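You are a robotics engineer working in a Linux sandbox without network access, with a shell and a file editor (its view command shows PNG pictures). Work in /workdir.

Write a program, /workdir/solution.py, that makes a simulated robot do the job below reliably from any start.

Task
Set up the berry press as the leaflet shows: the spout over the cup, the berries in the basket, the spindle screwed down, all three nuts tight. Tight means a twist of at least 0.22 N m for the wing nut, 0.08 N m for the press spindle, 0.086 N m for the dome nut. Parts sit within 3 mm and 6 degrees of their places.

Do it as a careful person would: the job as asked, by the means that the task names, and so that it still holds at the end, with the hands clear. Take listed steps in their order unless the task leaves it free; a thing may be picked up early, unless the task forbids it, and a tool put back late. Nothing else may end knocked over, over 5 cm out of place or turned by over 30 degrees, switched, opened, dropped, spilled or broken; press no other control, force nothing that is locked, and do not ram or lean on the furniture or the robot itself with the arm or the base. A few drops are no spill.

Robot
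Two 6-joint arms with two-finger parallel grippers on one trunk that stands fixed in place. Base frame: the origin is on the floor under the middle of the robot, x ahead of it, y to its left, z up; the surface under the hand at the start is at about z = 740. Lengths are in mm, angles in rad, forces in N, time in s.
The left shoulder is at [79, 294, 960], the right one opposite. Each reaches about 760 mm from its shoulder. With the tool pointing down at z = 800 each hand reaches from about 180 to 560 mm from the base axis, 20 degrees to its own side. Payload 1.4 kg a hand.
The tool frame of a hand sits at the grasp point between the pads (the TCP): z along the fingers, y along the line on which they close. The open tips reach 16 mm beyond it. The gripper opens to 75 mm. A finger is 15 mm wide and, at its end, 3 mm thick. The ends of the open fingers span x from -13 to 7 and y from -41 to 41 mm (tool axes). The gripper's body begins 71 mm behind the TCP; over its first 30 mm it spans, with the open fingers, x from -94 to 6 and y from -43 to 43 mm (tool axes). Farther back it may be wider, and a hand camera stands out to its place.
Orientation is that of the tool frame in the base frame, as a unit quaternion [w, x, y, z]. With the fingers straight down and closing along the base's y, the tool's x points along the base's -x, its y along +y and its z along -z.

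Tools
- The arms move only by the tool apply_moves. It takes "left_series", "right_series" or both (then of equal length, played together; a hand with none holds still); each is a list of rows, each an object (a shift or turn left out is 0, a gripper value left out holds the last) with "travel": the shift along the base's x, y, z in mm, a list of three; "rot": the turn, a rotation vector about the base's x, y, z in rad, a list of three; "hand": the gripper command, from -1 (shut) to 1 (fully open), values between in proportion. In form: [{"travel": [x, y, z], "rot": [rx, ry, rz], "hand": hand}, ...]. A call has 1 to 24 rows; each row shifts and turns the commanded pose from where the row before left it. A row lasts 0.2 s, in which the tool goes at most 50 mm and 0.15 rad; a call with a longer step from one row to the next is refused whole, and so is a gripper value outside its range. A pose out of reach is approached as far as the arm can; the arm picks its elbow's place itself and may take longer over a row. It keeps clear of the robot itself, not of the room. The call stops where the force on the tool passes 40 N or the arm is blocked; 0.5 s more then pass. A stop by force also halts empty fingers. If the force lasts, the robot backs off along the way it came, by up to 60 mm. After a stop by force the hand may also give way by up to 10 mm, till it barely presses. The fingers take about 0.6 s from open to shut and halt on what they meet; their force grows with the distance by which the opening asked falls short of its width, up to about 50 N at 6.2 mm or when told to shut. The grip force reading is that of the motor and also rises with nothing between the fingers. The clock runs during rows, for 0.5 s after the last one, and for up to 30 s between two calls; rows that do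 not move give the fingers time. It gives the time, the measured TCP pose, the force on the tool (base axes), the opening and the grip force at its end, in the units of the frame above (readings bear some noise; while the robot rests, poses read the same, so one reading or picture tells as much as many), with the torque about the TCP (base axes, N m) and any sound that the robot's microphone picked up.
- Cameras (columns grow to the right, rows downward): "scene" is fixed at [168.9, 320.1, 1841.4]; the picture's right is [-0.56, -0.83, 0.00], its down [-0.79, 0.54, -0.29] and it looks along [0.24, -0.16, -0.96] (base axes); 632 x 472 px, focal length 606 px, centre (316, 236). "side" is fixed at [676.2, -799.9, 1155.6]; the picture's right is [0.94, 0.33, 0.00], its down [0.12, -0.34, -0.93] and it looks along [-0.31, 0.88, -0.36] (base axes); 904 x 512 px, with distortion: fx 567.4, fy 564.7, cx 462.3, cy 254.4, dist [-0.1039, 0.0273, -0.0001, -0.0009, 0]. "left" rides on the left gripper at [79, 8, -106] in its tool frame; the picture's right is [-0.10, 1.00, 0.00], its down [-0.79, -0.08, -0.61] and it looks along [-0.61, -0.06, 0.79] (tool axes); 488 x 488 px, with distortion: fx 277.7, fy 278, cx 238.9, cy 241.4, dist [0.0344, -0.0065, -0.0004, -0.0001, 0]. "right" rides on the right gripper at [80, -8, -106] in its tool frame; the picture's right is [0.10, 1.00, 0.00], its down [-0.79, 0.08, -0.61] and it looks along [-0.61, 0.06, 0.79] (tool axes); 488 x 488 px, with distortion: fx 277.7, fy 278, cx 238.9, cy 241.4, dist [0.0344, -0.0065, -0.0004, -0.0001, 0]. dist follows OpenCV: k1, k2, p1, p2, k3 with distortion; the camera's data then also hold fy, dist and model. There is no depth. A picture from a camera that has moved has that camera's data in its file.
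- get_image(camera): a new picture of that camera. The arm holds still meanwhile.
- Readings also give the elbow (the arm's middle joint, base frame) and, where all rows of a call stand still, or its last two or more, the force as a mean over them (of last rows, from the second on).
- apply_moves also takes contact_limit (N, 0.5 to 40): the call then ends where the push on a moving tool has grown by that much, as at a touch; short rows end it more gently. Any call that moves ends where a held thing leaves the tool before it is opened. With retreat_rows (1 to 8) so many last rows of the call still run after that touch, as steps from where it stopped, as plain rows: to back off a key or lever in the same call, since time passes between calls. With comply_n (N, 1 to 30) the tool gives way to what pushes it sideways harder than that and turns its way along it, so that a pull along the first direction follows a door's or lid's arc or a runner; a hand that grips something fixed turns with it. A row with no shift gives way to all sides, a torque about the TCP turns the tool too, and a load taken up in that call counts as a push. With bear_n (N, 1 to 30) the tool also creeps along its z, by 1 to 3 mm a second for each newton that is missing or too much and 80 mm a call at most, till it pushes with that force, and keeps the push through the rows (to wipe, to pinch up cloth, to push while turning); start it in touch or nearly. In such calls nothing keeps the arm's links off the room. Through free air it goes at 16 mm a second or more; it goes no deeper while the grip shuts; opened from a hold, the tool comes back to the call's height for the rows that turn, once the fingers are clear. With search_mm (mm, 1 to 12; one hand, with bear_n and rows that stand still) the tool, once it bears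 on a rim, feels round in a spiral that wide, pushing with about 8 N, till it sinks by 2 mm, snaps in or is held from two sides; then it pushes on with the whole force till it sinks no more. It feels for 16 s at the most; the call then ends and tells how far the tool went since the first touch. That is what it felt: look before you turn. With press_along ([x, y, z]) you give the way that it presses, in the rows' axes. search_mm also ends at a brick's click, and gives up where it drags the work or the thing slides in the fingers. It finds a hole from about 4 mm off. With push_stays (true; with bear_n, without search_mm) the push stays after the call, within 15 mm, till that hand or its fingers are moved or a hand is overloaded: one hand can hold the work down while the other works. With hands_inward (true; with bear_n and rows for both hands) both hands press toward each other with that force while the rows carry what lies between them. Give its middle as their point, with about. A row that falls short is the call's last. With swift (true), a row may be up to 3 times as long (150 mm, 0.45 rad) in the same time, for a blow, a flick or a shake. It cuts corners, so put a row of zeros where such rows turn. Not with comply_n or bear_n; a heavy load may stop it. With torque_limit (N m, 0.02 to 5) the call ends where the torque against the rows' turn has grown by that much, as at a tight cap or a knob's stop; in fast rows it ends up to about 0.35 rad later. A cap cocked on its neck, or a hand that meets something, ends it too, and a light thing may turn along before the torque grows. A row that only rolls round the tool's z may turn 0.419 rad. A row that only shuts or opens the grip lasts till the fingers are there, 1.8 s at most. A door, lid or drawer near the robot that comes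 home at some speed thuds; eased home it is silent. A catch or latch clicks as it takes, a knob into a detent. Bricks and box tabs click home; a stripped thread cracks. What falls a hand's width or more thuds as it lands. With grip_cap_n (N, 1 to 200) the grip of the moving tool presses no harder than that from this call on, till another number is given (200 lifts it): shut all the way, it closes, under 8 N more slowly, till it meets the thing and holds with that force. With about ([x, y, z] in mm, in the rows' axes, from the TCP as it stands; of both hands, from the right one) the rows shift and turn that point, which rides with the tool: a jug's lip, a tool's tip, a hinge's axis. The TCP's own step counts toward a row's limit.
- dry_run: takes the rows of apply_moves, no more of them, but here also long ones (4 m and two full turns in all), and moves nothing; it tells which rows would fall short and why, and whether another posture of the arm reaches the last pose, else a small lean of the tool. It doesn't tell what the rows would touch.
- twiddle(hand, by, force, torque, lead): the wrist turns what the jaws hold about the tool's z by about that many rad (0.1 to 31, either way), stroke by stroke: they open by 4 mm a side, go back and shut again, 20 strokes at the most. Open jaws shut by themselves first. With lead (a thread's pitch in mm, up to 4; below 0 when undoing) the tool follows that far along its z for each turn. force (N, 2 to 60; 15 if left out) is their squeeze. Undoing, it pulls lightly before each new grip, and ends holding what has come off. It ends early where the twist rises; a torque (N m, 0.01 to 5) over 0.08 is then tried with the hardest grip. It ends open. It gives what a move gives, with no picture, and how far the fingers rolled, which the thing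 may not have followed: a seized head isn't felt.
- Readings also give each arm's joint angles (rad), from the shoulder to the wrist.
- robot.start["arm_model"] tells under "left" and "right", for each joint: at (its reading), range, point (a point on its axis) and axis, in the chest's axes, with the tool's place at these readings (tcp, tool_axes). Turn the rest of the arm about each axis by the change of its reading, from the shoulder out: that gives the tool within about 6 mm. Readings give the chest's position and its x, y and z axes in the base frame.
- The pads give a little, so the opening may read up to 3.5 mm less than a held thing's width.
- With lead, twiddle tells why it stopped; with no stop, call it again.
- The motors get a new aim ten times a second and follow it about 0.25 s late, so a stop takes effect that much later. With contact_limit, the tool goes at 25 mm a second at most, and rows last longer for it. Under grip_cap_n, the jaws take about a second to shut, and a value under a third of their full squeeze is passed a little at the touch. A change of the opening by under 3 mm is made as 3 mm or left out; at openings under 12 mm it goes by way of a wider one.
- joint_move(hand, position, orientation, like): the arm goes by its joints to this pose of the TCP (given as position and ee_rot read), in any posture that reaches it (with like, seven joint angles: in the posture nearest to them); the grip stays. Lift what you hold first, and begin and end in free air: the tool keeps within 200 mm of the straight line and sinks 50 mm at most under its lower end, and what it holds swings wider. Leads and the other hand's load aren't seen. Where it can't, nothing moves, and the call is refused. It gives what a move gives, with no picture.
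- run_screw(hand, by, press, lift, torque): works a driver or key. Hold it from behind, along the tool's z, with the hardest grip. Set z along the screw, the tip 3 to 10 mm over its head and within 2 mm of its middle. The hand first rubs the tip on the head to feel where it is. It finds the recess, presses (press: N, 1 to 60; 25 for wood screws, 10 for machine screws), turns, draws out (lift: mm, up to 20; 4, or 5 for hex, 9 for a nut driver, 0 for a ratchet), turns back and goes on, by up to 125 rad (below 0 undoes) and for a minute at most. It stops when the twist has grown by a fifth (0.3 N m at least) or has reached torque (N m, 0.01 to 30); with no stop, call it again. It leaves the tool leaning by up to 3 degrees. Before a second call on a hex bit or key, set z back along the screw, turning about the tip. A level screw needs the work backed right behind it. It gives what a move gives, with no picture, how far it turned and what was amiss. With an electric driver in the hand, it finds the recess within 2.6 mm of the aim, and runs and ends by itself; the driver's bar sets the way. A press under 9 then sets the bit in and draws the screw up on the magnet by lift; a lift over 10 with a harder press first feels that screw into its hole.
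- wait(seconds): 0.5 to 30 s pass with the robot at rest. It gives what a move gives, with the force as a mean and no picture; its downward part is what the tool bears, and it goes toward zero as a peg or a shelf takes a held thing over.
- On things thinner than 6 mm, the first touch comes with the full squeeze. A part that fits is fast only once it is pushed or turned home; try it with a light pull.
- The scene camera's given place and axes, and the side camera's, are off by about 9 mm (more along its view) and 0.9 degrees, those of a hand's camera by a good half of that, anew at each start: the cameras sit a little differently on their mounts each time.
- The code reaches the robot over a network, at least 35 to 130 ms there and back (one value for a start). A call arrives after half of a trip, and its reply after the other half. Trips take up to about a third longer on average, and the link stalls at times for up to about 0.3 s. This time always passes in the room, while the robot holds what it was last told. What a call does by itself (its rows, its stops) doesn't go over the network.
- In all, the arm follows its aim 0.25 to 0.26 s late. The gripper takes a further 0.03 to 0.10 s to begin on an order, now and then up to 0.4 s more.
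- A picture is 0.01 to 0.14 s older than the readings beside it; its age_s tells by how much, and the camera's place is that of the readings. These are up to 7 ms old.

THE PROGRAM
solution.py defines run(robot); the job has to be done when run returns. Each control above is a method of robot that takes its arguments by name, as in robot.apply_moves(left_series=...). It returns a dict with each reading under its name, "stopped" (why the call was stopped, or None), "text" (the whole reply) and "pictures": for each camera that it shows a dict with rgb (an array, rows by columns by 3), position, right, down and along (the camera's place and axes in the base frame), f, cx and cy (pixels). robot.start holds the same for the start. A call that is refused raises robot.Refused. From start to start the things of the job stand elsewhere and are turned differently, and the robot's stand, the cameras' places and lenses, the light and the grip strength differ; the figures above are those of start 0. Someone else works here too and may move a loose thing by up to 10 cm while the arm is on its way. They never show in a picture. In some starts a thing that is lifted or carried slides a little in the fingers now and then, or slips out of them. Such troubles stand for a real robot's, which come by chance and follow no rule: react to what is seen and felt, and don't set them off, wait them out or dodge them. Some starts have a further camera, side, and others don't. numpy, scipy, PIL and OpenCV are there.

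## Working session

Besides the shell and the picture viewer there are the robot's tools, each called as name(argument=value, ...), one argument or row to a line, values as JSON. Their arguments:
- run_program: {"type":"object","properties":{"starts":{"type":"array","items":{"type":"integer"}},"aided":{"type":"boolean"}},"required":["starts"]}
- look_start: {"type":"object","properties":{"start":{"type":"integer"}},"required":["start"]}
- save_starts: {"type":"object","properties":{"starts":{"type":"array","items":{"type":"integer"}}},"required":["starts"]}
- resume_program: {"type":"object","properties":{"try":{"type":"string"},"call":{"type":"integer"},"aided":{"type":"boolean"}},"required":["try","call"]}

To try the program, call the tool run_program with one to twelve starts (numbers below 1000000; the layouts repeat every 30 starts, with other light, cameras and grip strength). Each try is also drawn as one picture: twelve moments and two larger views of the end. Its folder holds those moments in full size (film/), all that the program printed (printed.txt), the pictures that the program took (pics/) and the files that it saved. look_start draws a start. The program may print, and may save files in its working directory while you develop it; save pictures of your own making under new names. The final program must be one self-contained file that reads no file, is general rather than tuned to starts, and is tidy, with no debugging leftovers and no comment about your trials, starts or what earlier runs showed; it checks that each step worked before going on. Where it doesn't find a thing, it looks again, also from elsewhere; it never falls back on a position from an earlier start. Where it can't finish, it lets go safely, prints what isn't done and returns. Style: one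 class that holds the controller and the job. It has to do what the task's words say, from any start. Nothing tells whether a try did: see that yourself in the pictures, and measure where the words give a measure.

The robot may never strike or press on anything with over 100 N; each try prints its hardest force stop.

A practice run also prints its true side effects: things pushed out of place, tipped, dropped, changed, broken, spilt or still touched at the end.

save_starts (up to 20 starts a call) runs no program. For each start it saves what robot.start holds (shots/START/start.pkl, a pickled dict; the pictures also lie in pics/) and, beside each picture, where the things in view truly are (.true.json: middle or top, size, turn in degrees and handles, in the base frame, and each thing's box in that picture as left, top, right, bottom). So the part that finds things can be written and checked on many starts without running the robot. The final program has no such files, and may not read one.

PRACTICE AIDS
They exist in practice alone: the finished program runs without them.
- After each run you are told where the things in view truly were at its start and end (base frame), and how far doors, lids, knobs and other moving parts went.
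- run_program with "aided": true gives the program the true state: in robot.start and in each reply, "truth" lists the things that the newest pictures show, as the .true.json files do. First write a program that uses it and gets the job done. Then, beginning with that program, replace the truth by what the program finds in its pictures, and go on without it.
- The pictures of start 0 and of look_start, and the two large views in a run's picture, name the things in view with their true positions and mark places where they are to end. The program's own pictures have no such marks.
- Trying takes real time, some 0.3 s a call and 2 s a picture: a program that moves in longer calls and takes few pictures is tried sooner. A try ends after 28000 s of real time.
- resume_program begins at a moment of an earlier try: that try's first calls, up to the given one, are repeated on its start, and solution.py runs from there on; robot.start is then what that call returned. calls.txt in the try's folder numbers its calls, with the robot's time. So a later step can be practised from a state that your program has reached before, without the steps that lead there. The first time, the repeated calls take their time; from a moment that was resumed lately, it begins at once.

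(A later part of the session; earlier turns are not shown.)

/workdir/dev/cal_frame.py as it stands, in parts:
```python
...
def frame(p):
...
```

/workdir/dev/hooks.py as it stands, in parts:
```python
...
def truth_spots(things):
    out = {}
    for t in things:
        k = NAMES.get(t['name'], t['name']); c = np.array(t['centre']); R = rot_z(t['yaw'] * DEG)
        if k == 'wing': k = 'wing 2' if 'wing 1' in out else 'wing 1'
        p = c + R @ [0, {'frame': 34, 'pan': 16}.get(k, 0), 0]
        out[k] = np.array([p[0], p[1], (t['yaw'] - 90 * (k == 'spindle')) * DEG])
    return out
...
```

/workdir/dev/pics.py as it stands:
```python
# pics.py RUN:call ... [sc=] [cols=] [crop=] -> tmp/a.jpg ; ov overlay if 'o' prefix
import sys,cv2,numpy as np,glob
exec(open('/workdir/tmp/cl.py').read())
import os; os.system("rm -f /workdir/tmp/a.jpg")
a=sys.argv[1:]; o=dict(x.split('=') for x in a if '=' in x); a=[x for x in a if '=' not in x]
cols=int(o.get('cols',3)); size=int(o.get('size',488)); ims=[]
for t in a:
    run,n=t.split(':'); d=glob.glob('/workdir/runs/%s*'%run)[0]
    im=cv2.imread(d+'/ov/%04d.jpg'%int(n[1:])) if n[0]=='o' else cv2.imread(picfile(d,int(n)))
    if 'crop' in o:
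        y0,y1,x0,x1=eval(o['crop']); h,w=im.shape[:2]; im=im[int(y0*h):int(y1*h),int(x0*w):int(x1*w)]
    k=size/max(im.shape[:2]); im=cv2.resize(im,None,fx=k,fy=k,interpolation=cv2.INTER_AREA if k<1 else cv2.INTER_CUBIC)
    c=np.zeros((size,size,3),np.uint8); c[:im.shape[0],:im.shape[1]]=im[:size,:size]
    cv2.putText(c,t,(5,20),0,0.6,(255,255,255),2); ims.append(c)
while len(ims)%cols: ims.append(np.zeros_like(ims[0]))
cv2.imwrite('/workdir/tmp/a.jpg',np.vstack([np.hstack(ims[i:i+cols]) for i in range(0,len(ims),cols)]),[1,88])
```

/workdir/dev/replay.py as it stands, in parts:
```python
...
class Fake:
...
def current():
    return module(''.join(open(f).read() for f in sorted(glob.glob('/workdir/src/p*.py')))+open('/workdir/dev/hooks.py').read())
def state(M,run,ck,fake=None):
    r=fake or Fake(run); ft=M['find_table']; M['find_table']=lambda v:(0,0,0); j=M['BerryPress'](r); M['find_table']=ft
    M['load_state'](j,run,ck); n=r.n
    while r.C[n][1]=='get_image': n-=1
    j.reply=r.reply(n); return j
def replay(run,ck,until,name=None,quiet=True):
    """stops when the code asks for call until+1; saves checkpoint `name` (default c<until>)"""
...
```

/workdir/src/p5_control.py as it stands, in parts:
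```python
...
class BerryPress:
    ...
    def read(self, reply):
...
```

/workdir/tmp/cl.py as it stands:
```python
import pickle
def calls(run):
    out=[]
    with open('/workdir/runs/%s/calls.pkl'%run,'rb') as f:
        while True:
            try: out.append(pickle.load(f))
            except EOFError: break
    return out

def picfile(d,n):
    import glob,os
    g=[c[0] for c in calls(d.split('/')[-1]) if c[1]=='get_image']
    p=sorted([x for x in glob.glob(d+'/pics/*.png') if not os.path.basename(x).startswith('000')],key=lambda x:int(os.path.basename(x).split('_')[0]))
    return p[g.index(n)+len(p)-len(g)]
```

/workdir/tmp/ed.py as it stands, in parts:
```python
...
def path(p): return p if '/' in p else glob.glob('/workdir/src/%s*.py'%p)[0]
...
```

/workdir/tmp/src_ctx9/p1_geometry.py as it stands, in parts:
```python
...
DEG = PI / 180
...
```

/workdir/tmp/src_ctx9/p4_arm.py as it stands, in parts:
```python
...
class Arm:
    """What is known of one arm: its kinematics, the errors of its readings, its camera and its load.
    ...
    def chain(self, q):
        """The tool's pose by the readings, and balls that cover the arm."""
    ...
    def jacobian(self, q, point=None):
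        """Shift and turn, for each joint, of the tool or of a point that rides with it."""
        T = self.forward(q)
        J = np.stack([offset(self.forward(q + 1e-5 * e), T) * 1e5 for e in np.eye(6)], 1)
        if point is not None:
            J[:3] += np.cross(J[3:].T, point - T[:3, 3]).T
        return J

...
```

View /workdir/tmp/a.jpg

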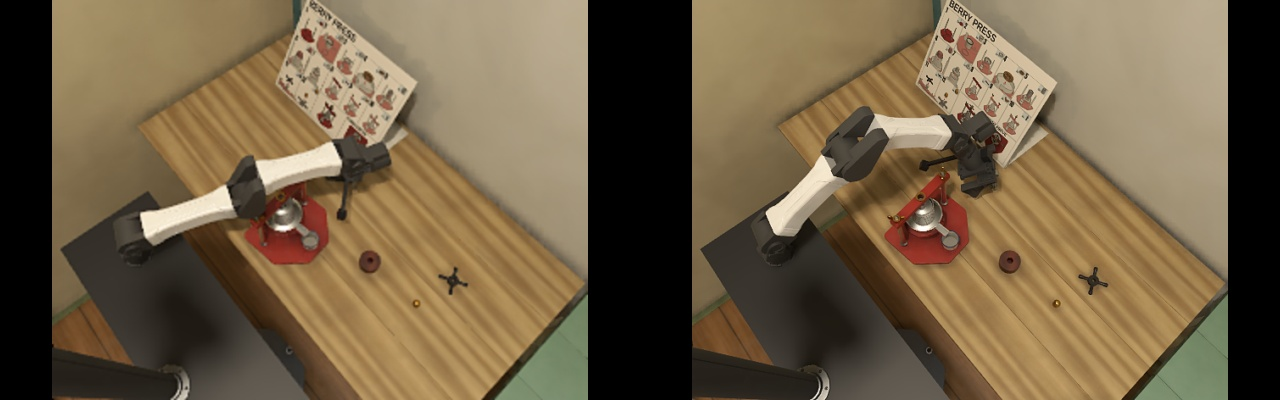

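```bash
cd /workdir && grep -n "RECAL\|^CAL\|SPOTS\|leaflet\|PULLS" runs/047_start81/out.txt | cut -c1-250 | head -30; cat > tmp/t45.py <<'E'
exec(open('/workdir/dev/replay.py').read())
M=current(); globals().update({k:v for k,v in M.items() if k[0]!='_'})
for st in range(72,84):
    run='047_start%d'%st; r=Fake(run); out=[]
    lf=[t for c in r.C.values() for t in c[3].get('truth') or [] if 'leaflet' in t['name']]
    for ck in ['survey','plate_done','yoke_done','wing 2_done','handle_done']:
        if not os.path.exists(r.d+'/ck/%s.pkl'%ck): continue
        j=state(M,run,ck,r); n=r.n
        while not any('frame' in t['name'] for t in r.C[n][3].get('truth') or []): n-=1
        out.append('%s %s J1 %.1f %.1f'%(ck[:4],(j.frame.spot-truth_spots(r.C[n][3]['truth'])['frame'])[:2].round(0),j.left.errors[0]/DEG,j.right.errors[0]/DEG))
    print(st,' | '.join(out),'| leaflet',j.parts['leaflet'].spot.round(1),lf[0]['centre'] if lf else None,lf and lf[0]['size'])
E
python3 tmp/t45.py
```

```text
2:   find leaflet 2.6 leaflet  [772.09 353.44]
4:   find leaflet 3.4 leaflet same [773.12 357.82]
26:CAL [ 0.29  0.46  0.41  5.08  2.6   0.51  0.55  0.09  0.35 -0.26] [450.55 183.01   0.04]
29:   RECAL [-1.3   0.04 -0.1   0.31  1.5   0.58]
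35:CAL [ 2.4  -1.02  0.6  -3.09  1.16 -2.13  0.39  0.17 -0.03 -0.15] [464.22 189.08   0.08]
36:LOOK right [ 280.49 -251.55 1082.97] 77.7 {'holder': 1.5, 'leaflet': 3.0, 'cup': 1.5, 'pan': 1.5, 'disc': 1.5, 'basket': np.float64(1.4), 'berries': np.float64(1.4), 'plate': 1.5, 'yoke': 1.5, 'wing 1': 1.5, 'wing 2': 1.5, 'spindle': 1.5, 'handle'
55:LOOK left [ 280.37  421.06 1083.35] 90.7 {'holder': np.float64(2.6), 'leaflet': 3.0, 'cup': 1.5, 'pan': 1.5, 'disc': np.float64(1.7), 'basket': np.float64(1.4), 'berries': np.float64(1.4), 'spindle': 1.5}
73:LOOK left [ 282.4   231.18 1056.98] 107.2 {'leaflet': 3.0, 'basket': np.float64(2.6), 'spindle': 1.5}
76:   find leaflet 0.3 leaflet same [761.9  411.44]
87:LOOK left [515.65 383.85 950.71] 120.6 {'leaflet': np.float64(3.3), 'spindle': 1.5}
95:SPOTS {'frame': ([455.9, 198.5, 0.1], np.float64(36.5)), 'holder': ([489.8, -39.0, -0.0], np.float64(4.1)), 'leaflet': ([770.5, 374.2, -1.6], np.float64(3.3)), 'cup': ([342.1, 312.5, 0.0], np.float64(8.0)), 'pan': ([576.3, 447.8, -1.6], np.float64
285:PULLS [450.67 203.46   0.09] [('left', -80.0, 192, np.float64(80.0))] []
72 surv [ 12. -30.] J1 3.1 -3.1 | leaflet [797.1 250.1  -1.6] [787.0, 280.0, 873.0] [420.0, 193.0, 265.0]
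73 surv [ 2. -9.] J1 1.2 -1.6 | plat [  4. -10.] J1 1.3 -1.8 | yoke [ 8. -9.] J1 1.3 -1.8 | wing [ 7. -9.] J1 1.3 -1.4 | hand [ 8. -7.] J1 1.4 -2.4 | leaflet [773.8 213.6  -1.6] [771.0, 224.0, 873.0] [420.0, 193.0, 265.0]
74 surv [ 3. -1.] J1 0.4 -0.1 | leaflet [834.4 362.9  -1.6] [829.0, 370.0, 873.0] [420.0, 193.0, 265.0]
75 surv [-9. -8.] J1 1.5 -0.4 | leaflet [769.4 346.1  -1.6] [775.0, 355.0, 873.0] [420.0, 193.0, 265.0]
76 surv [-4.  7.] J1 -1.2 -1.0 | plat [-3.  4.] J1 -0.8 -1.4 | yoke [-5.  5.] J1 -0.8 -1.4 | wing [-4.  4.] J1 -0.8 -1.3 | leaflet [742.2 297.2  -1.5] [744.0, 286.0, 873.0] [420.0, 193.0, 265.0]
77 surv [-6.  8.] J1 -0.2 2.5 | plat [-6.  7.] J1 -0.5 2.3 | leaflet [746.9 300.1  -1.5] [747.0, 294.0, 873.0] [420.0, 193.0, 265.0]
78 surv [-2.  5.] J1 -1.1 1.1 | plat [-2.  5.] J1 -1.1 1.1 | yoke [-2.  3.] J1 -1.1 -0.0 | wing [-1.  3.] J1 -1.1 -0.5 | hand [-1.  4.] J1 -1.1 -0.5 | leaflet [753.7 358.9  -1.6] [755.0, 348.0, 873.0] [420.0, 193.0, 265.0]
79 surv [7. 4.] J1 -1.2 1.1 | plat [6. 6.] J1 -1.2 1.4 | yoke [6. 6.] J1 -1.2 1.3 | wing [5. 5.] J1 -1.0 1.3 | hand [5. 4.] J1 -0.9 1.3 | leaflet [666.  365.2  -1.6] [664.0, 367.0, 873.0] [420.0, 193.0, 265.0]
80 surv [ 0. -4.] J1 1.3 1.0 | plat [ 0. -4.] J1 1.1 0.8 | yoke [ 3. -1.] J1 1.1 0.8 | wing [ 4. -2.] J1 1.0 0.8 | hand [ 4. -1.] J1 1.1 0.4 | leaflet [727.5 268.1  -1.6] [729.0, 270.0, 873.0] [420.0, 193.0, 265.0]
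81 surv [-17.  21.] J1 -1.9 3.7 | plat [-22.  25.] J1 -2.7 4.5 | yoke [-23.  23.] J1 -2.7 4.6 | wing [-22.  23.] J1 -2.8 4.3 | leaflet [770.5 374.2  -1.6] [779.0, 370.0, 873.0] [420.0, 193.0, 265.0]
82 surv [-11. -15.] J1 1.5 -1.8 | leaflet [817.7 160.5  -1.6] [827.0, 173.0, 873.0] [420.0, 193.0, 265.0]
83 surv [-0. -5.] J1 0.1 -0.7 | leaflet [793.7 228.9  -1.5] [800.0, 235.0, 873.0] [420.0, 193.0, 265.0]
```

```bash
cd /workdir && python3 - <<'E'
exec(open('/workdir/tmp/cl.py').read())
C=calls('047_start81')
for n in range(435,446):
    r=C[n-1][3]; print(n,C[n-1][1],r.get('left_position'),r.get('left_joint angles'),r.get('left_contact_force'),[l[:200] for l in r['text'].split('\n') if l.startswith('the ') or 'hardest press' in l])
E
ls runs/047_start81/pics | grep side | head -3; ls shots/21/pics; python3 dev/pics.py 047_start81:434 size=600 cols=1; python3 - <<'E'
import cv2,glob,numpy as np
a=cv2.imread('/workdir/tmp/a.jpg'); f=glob.glob('/workdir/runs/047_start81/pics/000_side.png')+glob.glob('/workdir/shots/21/pics/*side.png')+glob.glob('/workdir/runs/047_start81/pics/000_scene.png')
b=cv2.imread(f[0]); b=cv2.resize(b,None,fx=600/b.shape[0],fy=600/b.shape[0]); cv2.imwrite('/workdir/tmp/a.jpg',np.hstack([a,b[:600]]))
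E
```

```text
435 apply_moves [637.3, 158.4, 815.5] [0.353, 1.246, 0.0, 0.59, 0.925, 2.203, 1.121] [-3.2, 0.8, -2.7] ['the left forearm leant on something, up to 27 N']
436 joint_move [633.6, 159.5, 805.7] [0.353, 1.265, 0.0, 0.586, 0.932, 2.203, 1.119] [5.8, -1.7, -1.2] []
437 apply_moves [632.1, 159.6, 801.4] [0.353, 1.267, 0.0, 0.597, 0.927, 2.203, 1.121] [5.7, -3.3, -0.2] []
438 apply_moves [613.3, 166.8, 817.3] [0.353, 1.213, 0.0, 0.628, 1.019, 2.203, 1.119] [-33.5, 14.7, -5.7] ['the left forearm leant on something, up to 13 N']
439 joint_move [610.3, 167.4, 808.2] [0.353, 1.239, 0.0, 0.607, 1.037, 2.203, 1.119] [8.0, -4.2, -0.3] ['the left forearm leant on something, up to 13 N']
440 apply_moves [610.3, 167.6, 807.2] [0.353, 1.239, 0.0, 0.611, 1.033, 2.203, 1.119] [7.5, -3.3, 0.0] []
441 apply_moves [608.9, 168.1, 805.2] [0.353, 1.239, 0.0, 0.618, 1.033, 2.203, 1.119] [6.7, -3.6, 0.0] []
442 apply_moves [624.1, 163.3, 792.8] [0.408, 1.075, 0.0, 1.129, 0.602, 1.948, -1.976] [-4.7, 1.9, 1.6] []
443 joint_move [625.2, 162.5, 794.8] [0.41, 1.073, 0.0, 1.124, 0.604, 1.948, -1.974] [-2.5, 0.2, 0.4] []
444 apply_moves [640.8, 162.8, 865.4] [0.401, 1.306, 0.0, 0.349, 1.248, 1.95, -1.897] [-36.0, 15.4, -2.4] ['the left forearm leant on something, up to 65 N', 'hardest press of base, trunk or arm so far: 62 N']
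445 joint_move [628.1, 167.5, 837.2] [0.401, 1.395, 0.0, 0.26, 1.339, 1.95, -1.895] [-2.9, 0.5, -1.4] ['the left forearm leant on something, up to 36 N', 'hardest press of base, trunk or arm so far: 62 N']
000_side.json
000_side.png
000_left.json
000_left.png
000_left.true.json
000_right.json
000_right.png
000_right.true.json
000_scene.json
000_scene.png
000_scene.true.json
000_side.json
000_side.png
000_side.true.json
```

View /workdir/tmp/a.jpg

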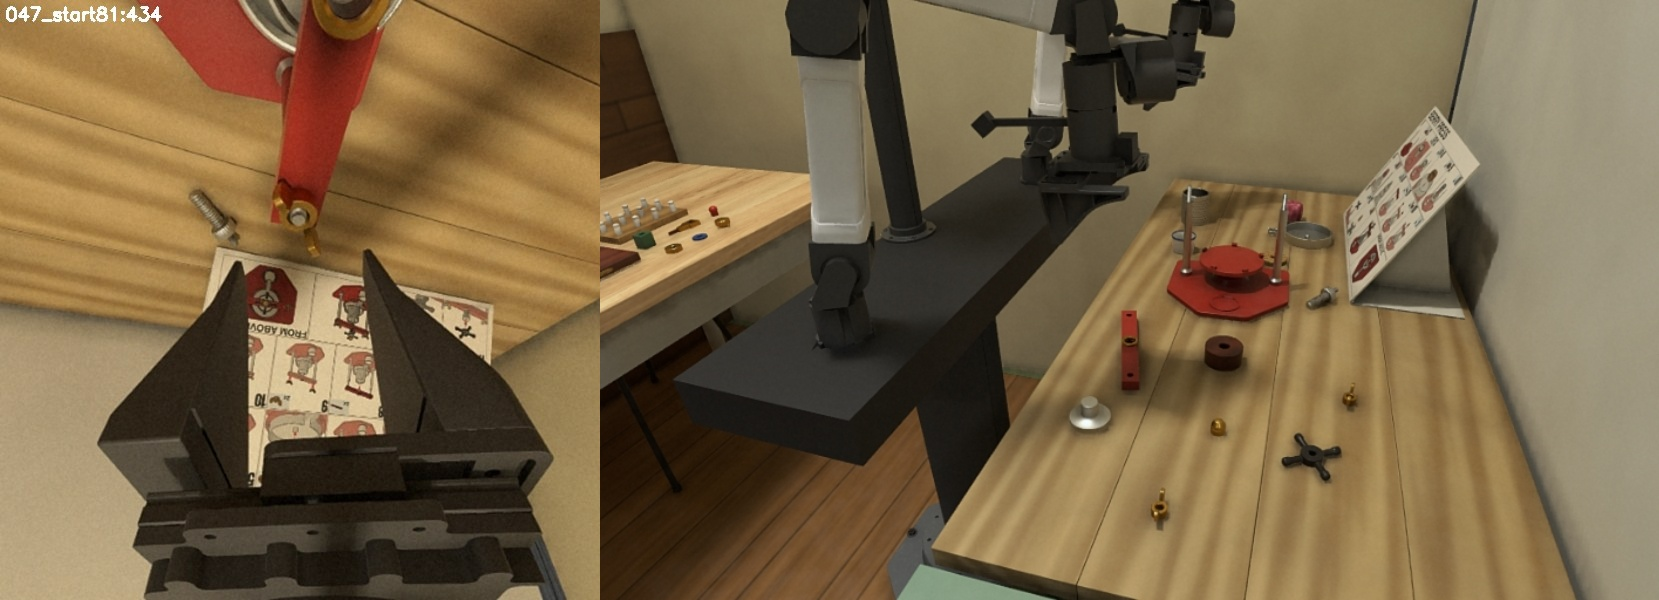

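```bash
cd /workdir && cat > tmp/t46.py <<'E'
exec(open('/workdir/dev/replay.py').read())
M=current(); globals().update({k:v for k,v in M.items() if k[0]!='_'})
r=Fake('047_start81'); a=Arm('left',0)
for n in range(433,500):
    _,k,kw,x=r.C[n]
    if k=='get_image': 
        print(n,'picture'); continue
    q=np.delete(x['left_joint angles'],2); J=a.jacobian(q); w=np.r_[x['left_contact_force'],np.array(x['left_moment'])*1000]
    L=a.chain(q)[1]; msg=[l[9:60] for l in x['text'].split('\n') if l.startswith('the ')]
    if n<470: print(n,k[:5],q,'tau',(J.T@w/1000).round(1),'elb',L[3,:3].round(0),'wr',L[8,:3].round(0),'tcp',np.round(x['left_position']),msg)
E
python3 tmp/t46.py | cut -c1-220
```

```text
433 apply [0.27 0.46 1.28 1.08 1.69 0.67] tau [-0.2  0.6  0.7  0.3  0.1 -0.1] elb [ 191.  264. 1197.] wr [ 434.  198. 1216.] tcp [474. 179. 975.] []
434 picture
435 apply [0.35 1.25 0.59 0.93 2.2  1.12] tau [ 0.   2.   1.6  0.9 -0.1 -0.2] elb [ 314.  207. 1044.] wr [ 550.  119. 1038.] tcp [637. 158. 816.] ['forearm leant on something, up to 27 N']
436 joint [0.35 1.26 0.59 0.93 2.2  1.12] tau [ 0.2 -0.2 -1.  -1.2 -0.1  0.2] elb [ 315.  206. 1039.] wr [ 551.  119. 1029.] tcp [634. 160. 806.] []
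437 apply [0.35 1.27 0.6  0.93 2.2  1.12] tau [ 1.1 -0.9 -1.5 -1.4 -0.3  0.3] elb [ 315.  206. 1039.] wr [ 551.  119. 1026.] tcp [632. 160. 801.] []
438 apply [0.35 1.21 0.63 1.02 2.2  1.12] tau [-3.6  8.3 10.3  8.6  0.7 -1.6] elb [ 311.  208. 1052.] wr [ 547.  120. 1045.] tcp [613. 167. 817.] ['forearm leant on something, up to 13 N']
439 joint [0.35 1.24 0.61 1.04 2.2  1.12] tau [ 1.3 -1.2 -2.  -2.  -0.4  0.4] elb [ 313.  207. 1046.] wr [ 550.  120. 1037.] tcp [610. 167. 808.] ['forearm leant on something, up to 13 N']
440 apply [0.35 1.24 0.61 1.03 2.2  1.12] tau [ 0.8 -1.2 -1.9 -1.8 -0.2  0.3] elb [ 313.  207. 1046.] wr [ 549.  120. 1036.] tcp [610. 168. 807.] []
441 apply [0.35 1.24 0.62 1.03 2.2  1.12] tau [ 1.1 -1.1 -1.7 -1.6 -0.3  0.3] elb [ 313.  207. 1046.] wr [ 549.  120. 1034.] tcp [609. 168. 805.] []
442 apply [ 0.41  1.07  1.13  0.6   1.95 -1.98] tau [-0.5 -0.   1.   0.9  0.3  0.2] elb [ 292.  200. 1086.] wr [505. 107. 989.] tcp [624. 163. 793.] []
443 joint [ 0.41  1.07  1.12  0.6   1.95 -1.97] tau [0.2 0.2 0.5 0.4 0.  0.1] elb [ 291.  200. 1086.] wr [505. 106. 991.] tcp [625. 162. 795.] []
444 apply [ 0.4   1.31  0.35  1.25  1.95 -1.9 ] tau [-4.   4.6  6.7  7.6  0.7  1.8] elb [ 313.  193. 1029.] wr [ 542.   95. 1068.] tcp [641. 163. 865.] ['forearm leant on something, up to 65 N']
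445 joint [ 0.4   1.4   0.26  1.34  1.95 -1.9 ] tau [ 0.1  1.1  0.9  0.6 -0.2  0.1] elb [ 318.  191. 1006.] wr [ 547.   93. 1045.] tcp [628. 168. 837.] ['forearm leant on something, up to 36 N']
446 apply [ 0.4   1.51  0.16  1.44  1.95 -1.9 ] tau [-0.8  2.1  1.4  0.8 -0.1  0.1] elb [321. 189. 976.] wr [ 550.   91. 1012.] tcp [610. 174. 800.] ['forearm leant on something, up to 8 N']
447 joint [ 0.4   1.51  0.15  1.45  1.95 -1.9 ] tau [-0.7  2.3  1.5  0.9 -0.2  0.1] elb [321. 189. 977.] wr [ 550.   91. 1015.] tcp [609. 174. 801.] []
448 apply [ 0.4   1.5   0.15  1.45  1.95 -1.9 ] tau [-0.5  1.9  1.4  1.  -0.2  0.2] elb [321. 189. 978.] wr [ 550.   91. 1018.] tcp [610. 174. 805.] []
449 apply [ 0.4   1.51  0.14  1.45  1.95 -1.9 ] tau [-0.3  2.   1.4  1.  -0.2  0.1] elb [321. 189. 976.] wr [ 550.   91. 1016.] tcp [609. 174. 803.] []
450 apply [ 0.4   1.5   0.14  1.44  1.95 -1.9 ] tau [-0.5  1.8  1.2  0.8 -0.2  0.1] elb [321. 189. 978.] wr [ 549.   91. 1020.] tcp [614. 172. 808.] []
451 apply [0.35 1.52 0.   1.21 2.21 1.14] tau [ 0.2 -0.2  0.1  0.4  0.1 -0.1] elb [326. 202. 974.] wr [ 553.  118. 1046.] tcp [646. 155. 826.] []
452 picture
453 apply [0.25 1.49 0.01 0.95 1.6  0.1 ] tau [ 0.4  2.4  1.9  1.8 -0.1  0. ] elb [335. 230. 981.] wr [ 567.  172. 1059.] tcp [683. 143. 845.] []
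454 joint [0.25 1.5  0.   0.95 1.6  0.09] tau [ 0.1  1.6  1.2  1.2 -0.  -0. ] elb [334. 230. 980.] wr [ 567.  171. 1057.] tcp [684. 142. 845.] []
455 apply [0.25 1.48 0.04 0.92 1.59 0.08] tau [0.  1.4 0.9 0.5 0.  0. ] elb [334. 231. 985.] wr [ 569.  172. 1058.] tcp [688. 142. 847.] []
456 joint [0.25 1.45 0.04 0.9  1.59 0.09] tau [-0.2 -4.5 -3.1 -2.1  0.1  0. ] elb [333. 231. 992.] wr [ 565.  172. 1072.] tcp [694. 139. 867.] []
457 joint [0.25 1.44 0.06 0.89 1.59 0.09] tau [-0.2 -1.3 -0.8 -0.5  0.   0. ] elb [333. 230. 994.] wr [ 566.  171. 1070.] tcp [694. 139. 865.] []
458 apply [0.25 1.43 0.05 0.87 1.59 0.07] tau [ 0.3 -2.3 -1.9 -1.9 -0.1  0.1] elb [333. 231. 997.] wr [ 564.  173. 1079.] tcp [701. 138. 879.] []
459 joint [0.25 1.43 0.12 0.87 1.59 0.08] tau [-0.2 -0.3 -0.5 -0.8  0.1 -0. ] elb [333. 231. 998.] wr [ 569.  172. 1064.] tcp [692. 140. 855.] []
460 joint [0.25 1.42 0.12 0.87 1.59 0.08] tau [-0.3 -1.9 -1.4 -1.1  0.  -0. ] elb [332. 231. 999.] wr [ 568.  171. 1065.] tcp [692. 140. 856.] []
461 joint [0.25 1.44 0.08 0.87 1.59 0.08] tau [ 0.1  0.9  0.9  1.  -0.   0. ] elb [333. 231. 994.] wr [ 567.  172. 1067.] tcp [695. 138. 861.] []
462 apply [0.25 1.46 0.09 0.88 1.59 0.08] tau [ 0.1  0.6  0.3 -0.1 -0.   0. ] elb [334. 230. 988.] wr [ 570.  170. 1053.] tcp [689. 140. 842.] []
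463 apply [0.25 1.49 0.06 0.9  1.59 0.08] tau [-0.3  2.4  1.9  1.7  0.1 -0.1] elb [334. 230. 981.] wr [ 570.  170. 1046.] tcp [686. 140. 834.] []
464 apply [0.25 1.44 0.11 0.81 1.59 0.08] tau [ 0.4 -0.5 -0.3 -0.2 -0.1  0. ] elb [333. 230. 994.] wr [ 569.  170. 1059.] tcp [702. 136. 857.] []
465 joint [0.25 1.42 0.14 0.79 1.59 0.08] tau [-0.1 -1.9 -1.4 -1.1  0.1  0. ] elb [332. 231. 999.] wr [ 570.  171. 1060.] tcp [704. 136. 859.] []
466 apply [0.25 1.38 0.21 0.73 1.59 0.08] tau [ 0.3 -0.2 -0.2 -0.2 -0.  -0. ] elb [ 331.  231. 1010.] wr [ 569.  171. 1066.] tcp [712. 135. 871.] []
467 apply [0.25 1.34 0.21 0.7  1.59 0.08] tau [ 0.1 -1.5 -1.  -0.5 -0.  -0. ] elb [ 329.  232. 1020.] wr [ 565.  172. 1084.] tcp [718. 133. 897.] []
468 joint [0.25 1.34 0.21 0.7  1.59 0.08] tau [-0.1 -0.6 -0.5 -0.4  0.   0. ] elb [ 329.  232. 1020.] wr [ 565.  172. 1084.] tcp [718. 132. 897.] []
469 apply [0.25 1.33 0.21 0.7  1.59 0.08] tau [ 0.4 -1.1 -0.8 -0.5 -0.1  0. ] elb [ 328.  232. 1022.] wr [ 564.  172. 1088.] tcp [720. 132. 904.] []
```

```bash
cd /workdir && wc -l src/*.py && ls dev tmp | head -150
```

```text
   244 src/p1_geometry.py
   203 src/p2_models.py
   288 src/p3_vision.py
   144 src/p4_arm.py
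   297 src/p5_control.py
   231 src/p6_plan.py
   259 src/p7_handle.py
   115 src/p8_screw.py
   137 src/p9_drag.py
   184 src/pa_survey.py
   105 src/pb_job.py
  2207 total
dev:
__pycache__
build.py
cal_finger.py
cal_frame.py
cal_parts.py
calls.py
core.py
ex.py
geo.py
hooks.py
log.py
mount.py
ovs.py
pecks.py
pics.py
replay.py
sheet.py
t_a.py
t_b.py
t_drag.py
t_drag2.py
t_dry.py
t_env.py
t_f.py
t_s.py
t_sysid.py
t_v.py
vis.py

tmp:
a.jpg
a.png
b.png
body.pkl
body.py
c.png
cand0.pkl
cand1.pkl
cl.py
dry.py
e1.py
e2.py
e3.py
e4.py
e5.py
ed.py
far.py
far2.py
finger_cal.pkl
frame_cal.pkl
l0.txt
l1.txt
lay.png
lay.py
names.py
parts_cal.pkl
pl.py
pl2.py
plansim.py
ps0.txt
ps1.txt
reach.py
reach2.py
rec.pkl
rec0.pkl
rec1.pkl
rect.py
sc0.png
sc1.png
sc2.png
sc3.png
sc4.png
src_ctx7
src_ctx8
src_ctx9
stiff.py
sv.py
t1.py
t10.py
t11.py
t12.py
t13.py
t14.py
t15.py
t16.py
t2.py
t20.py
t21.py
t22.py
t23.py
t23.txt
t3.py
t30.py
t31.py
t32.py
t33.py
t34.py
t35.py
t4.py
t40.py
t41.py
t42.py
t43.py
t44.py
t45.py
t46.py
t5.py
t6.py
t7.py
t8.py
t9.py
tables.pkl
w
where.py
```

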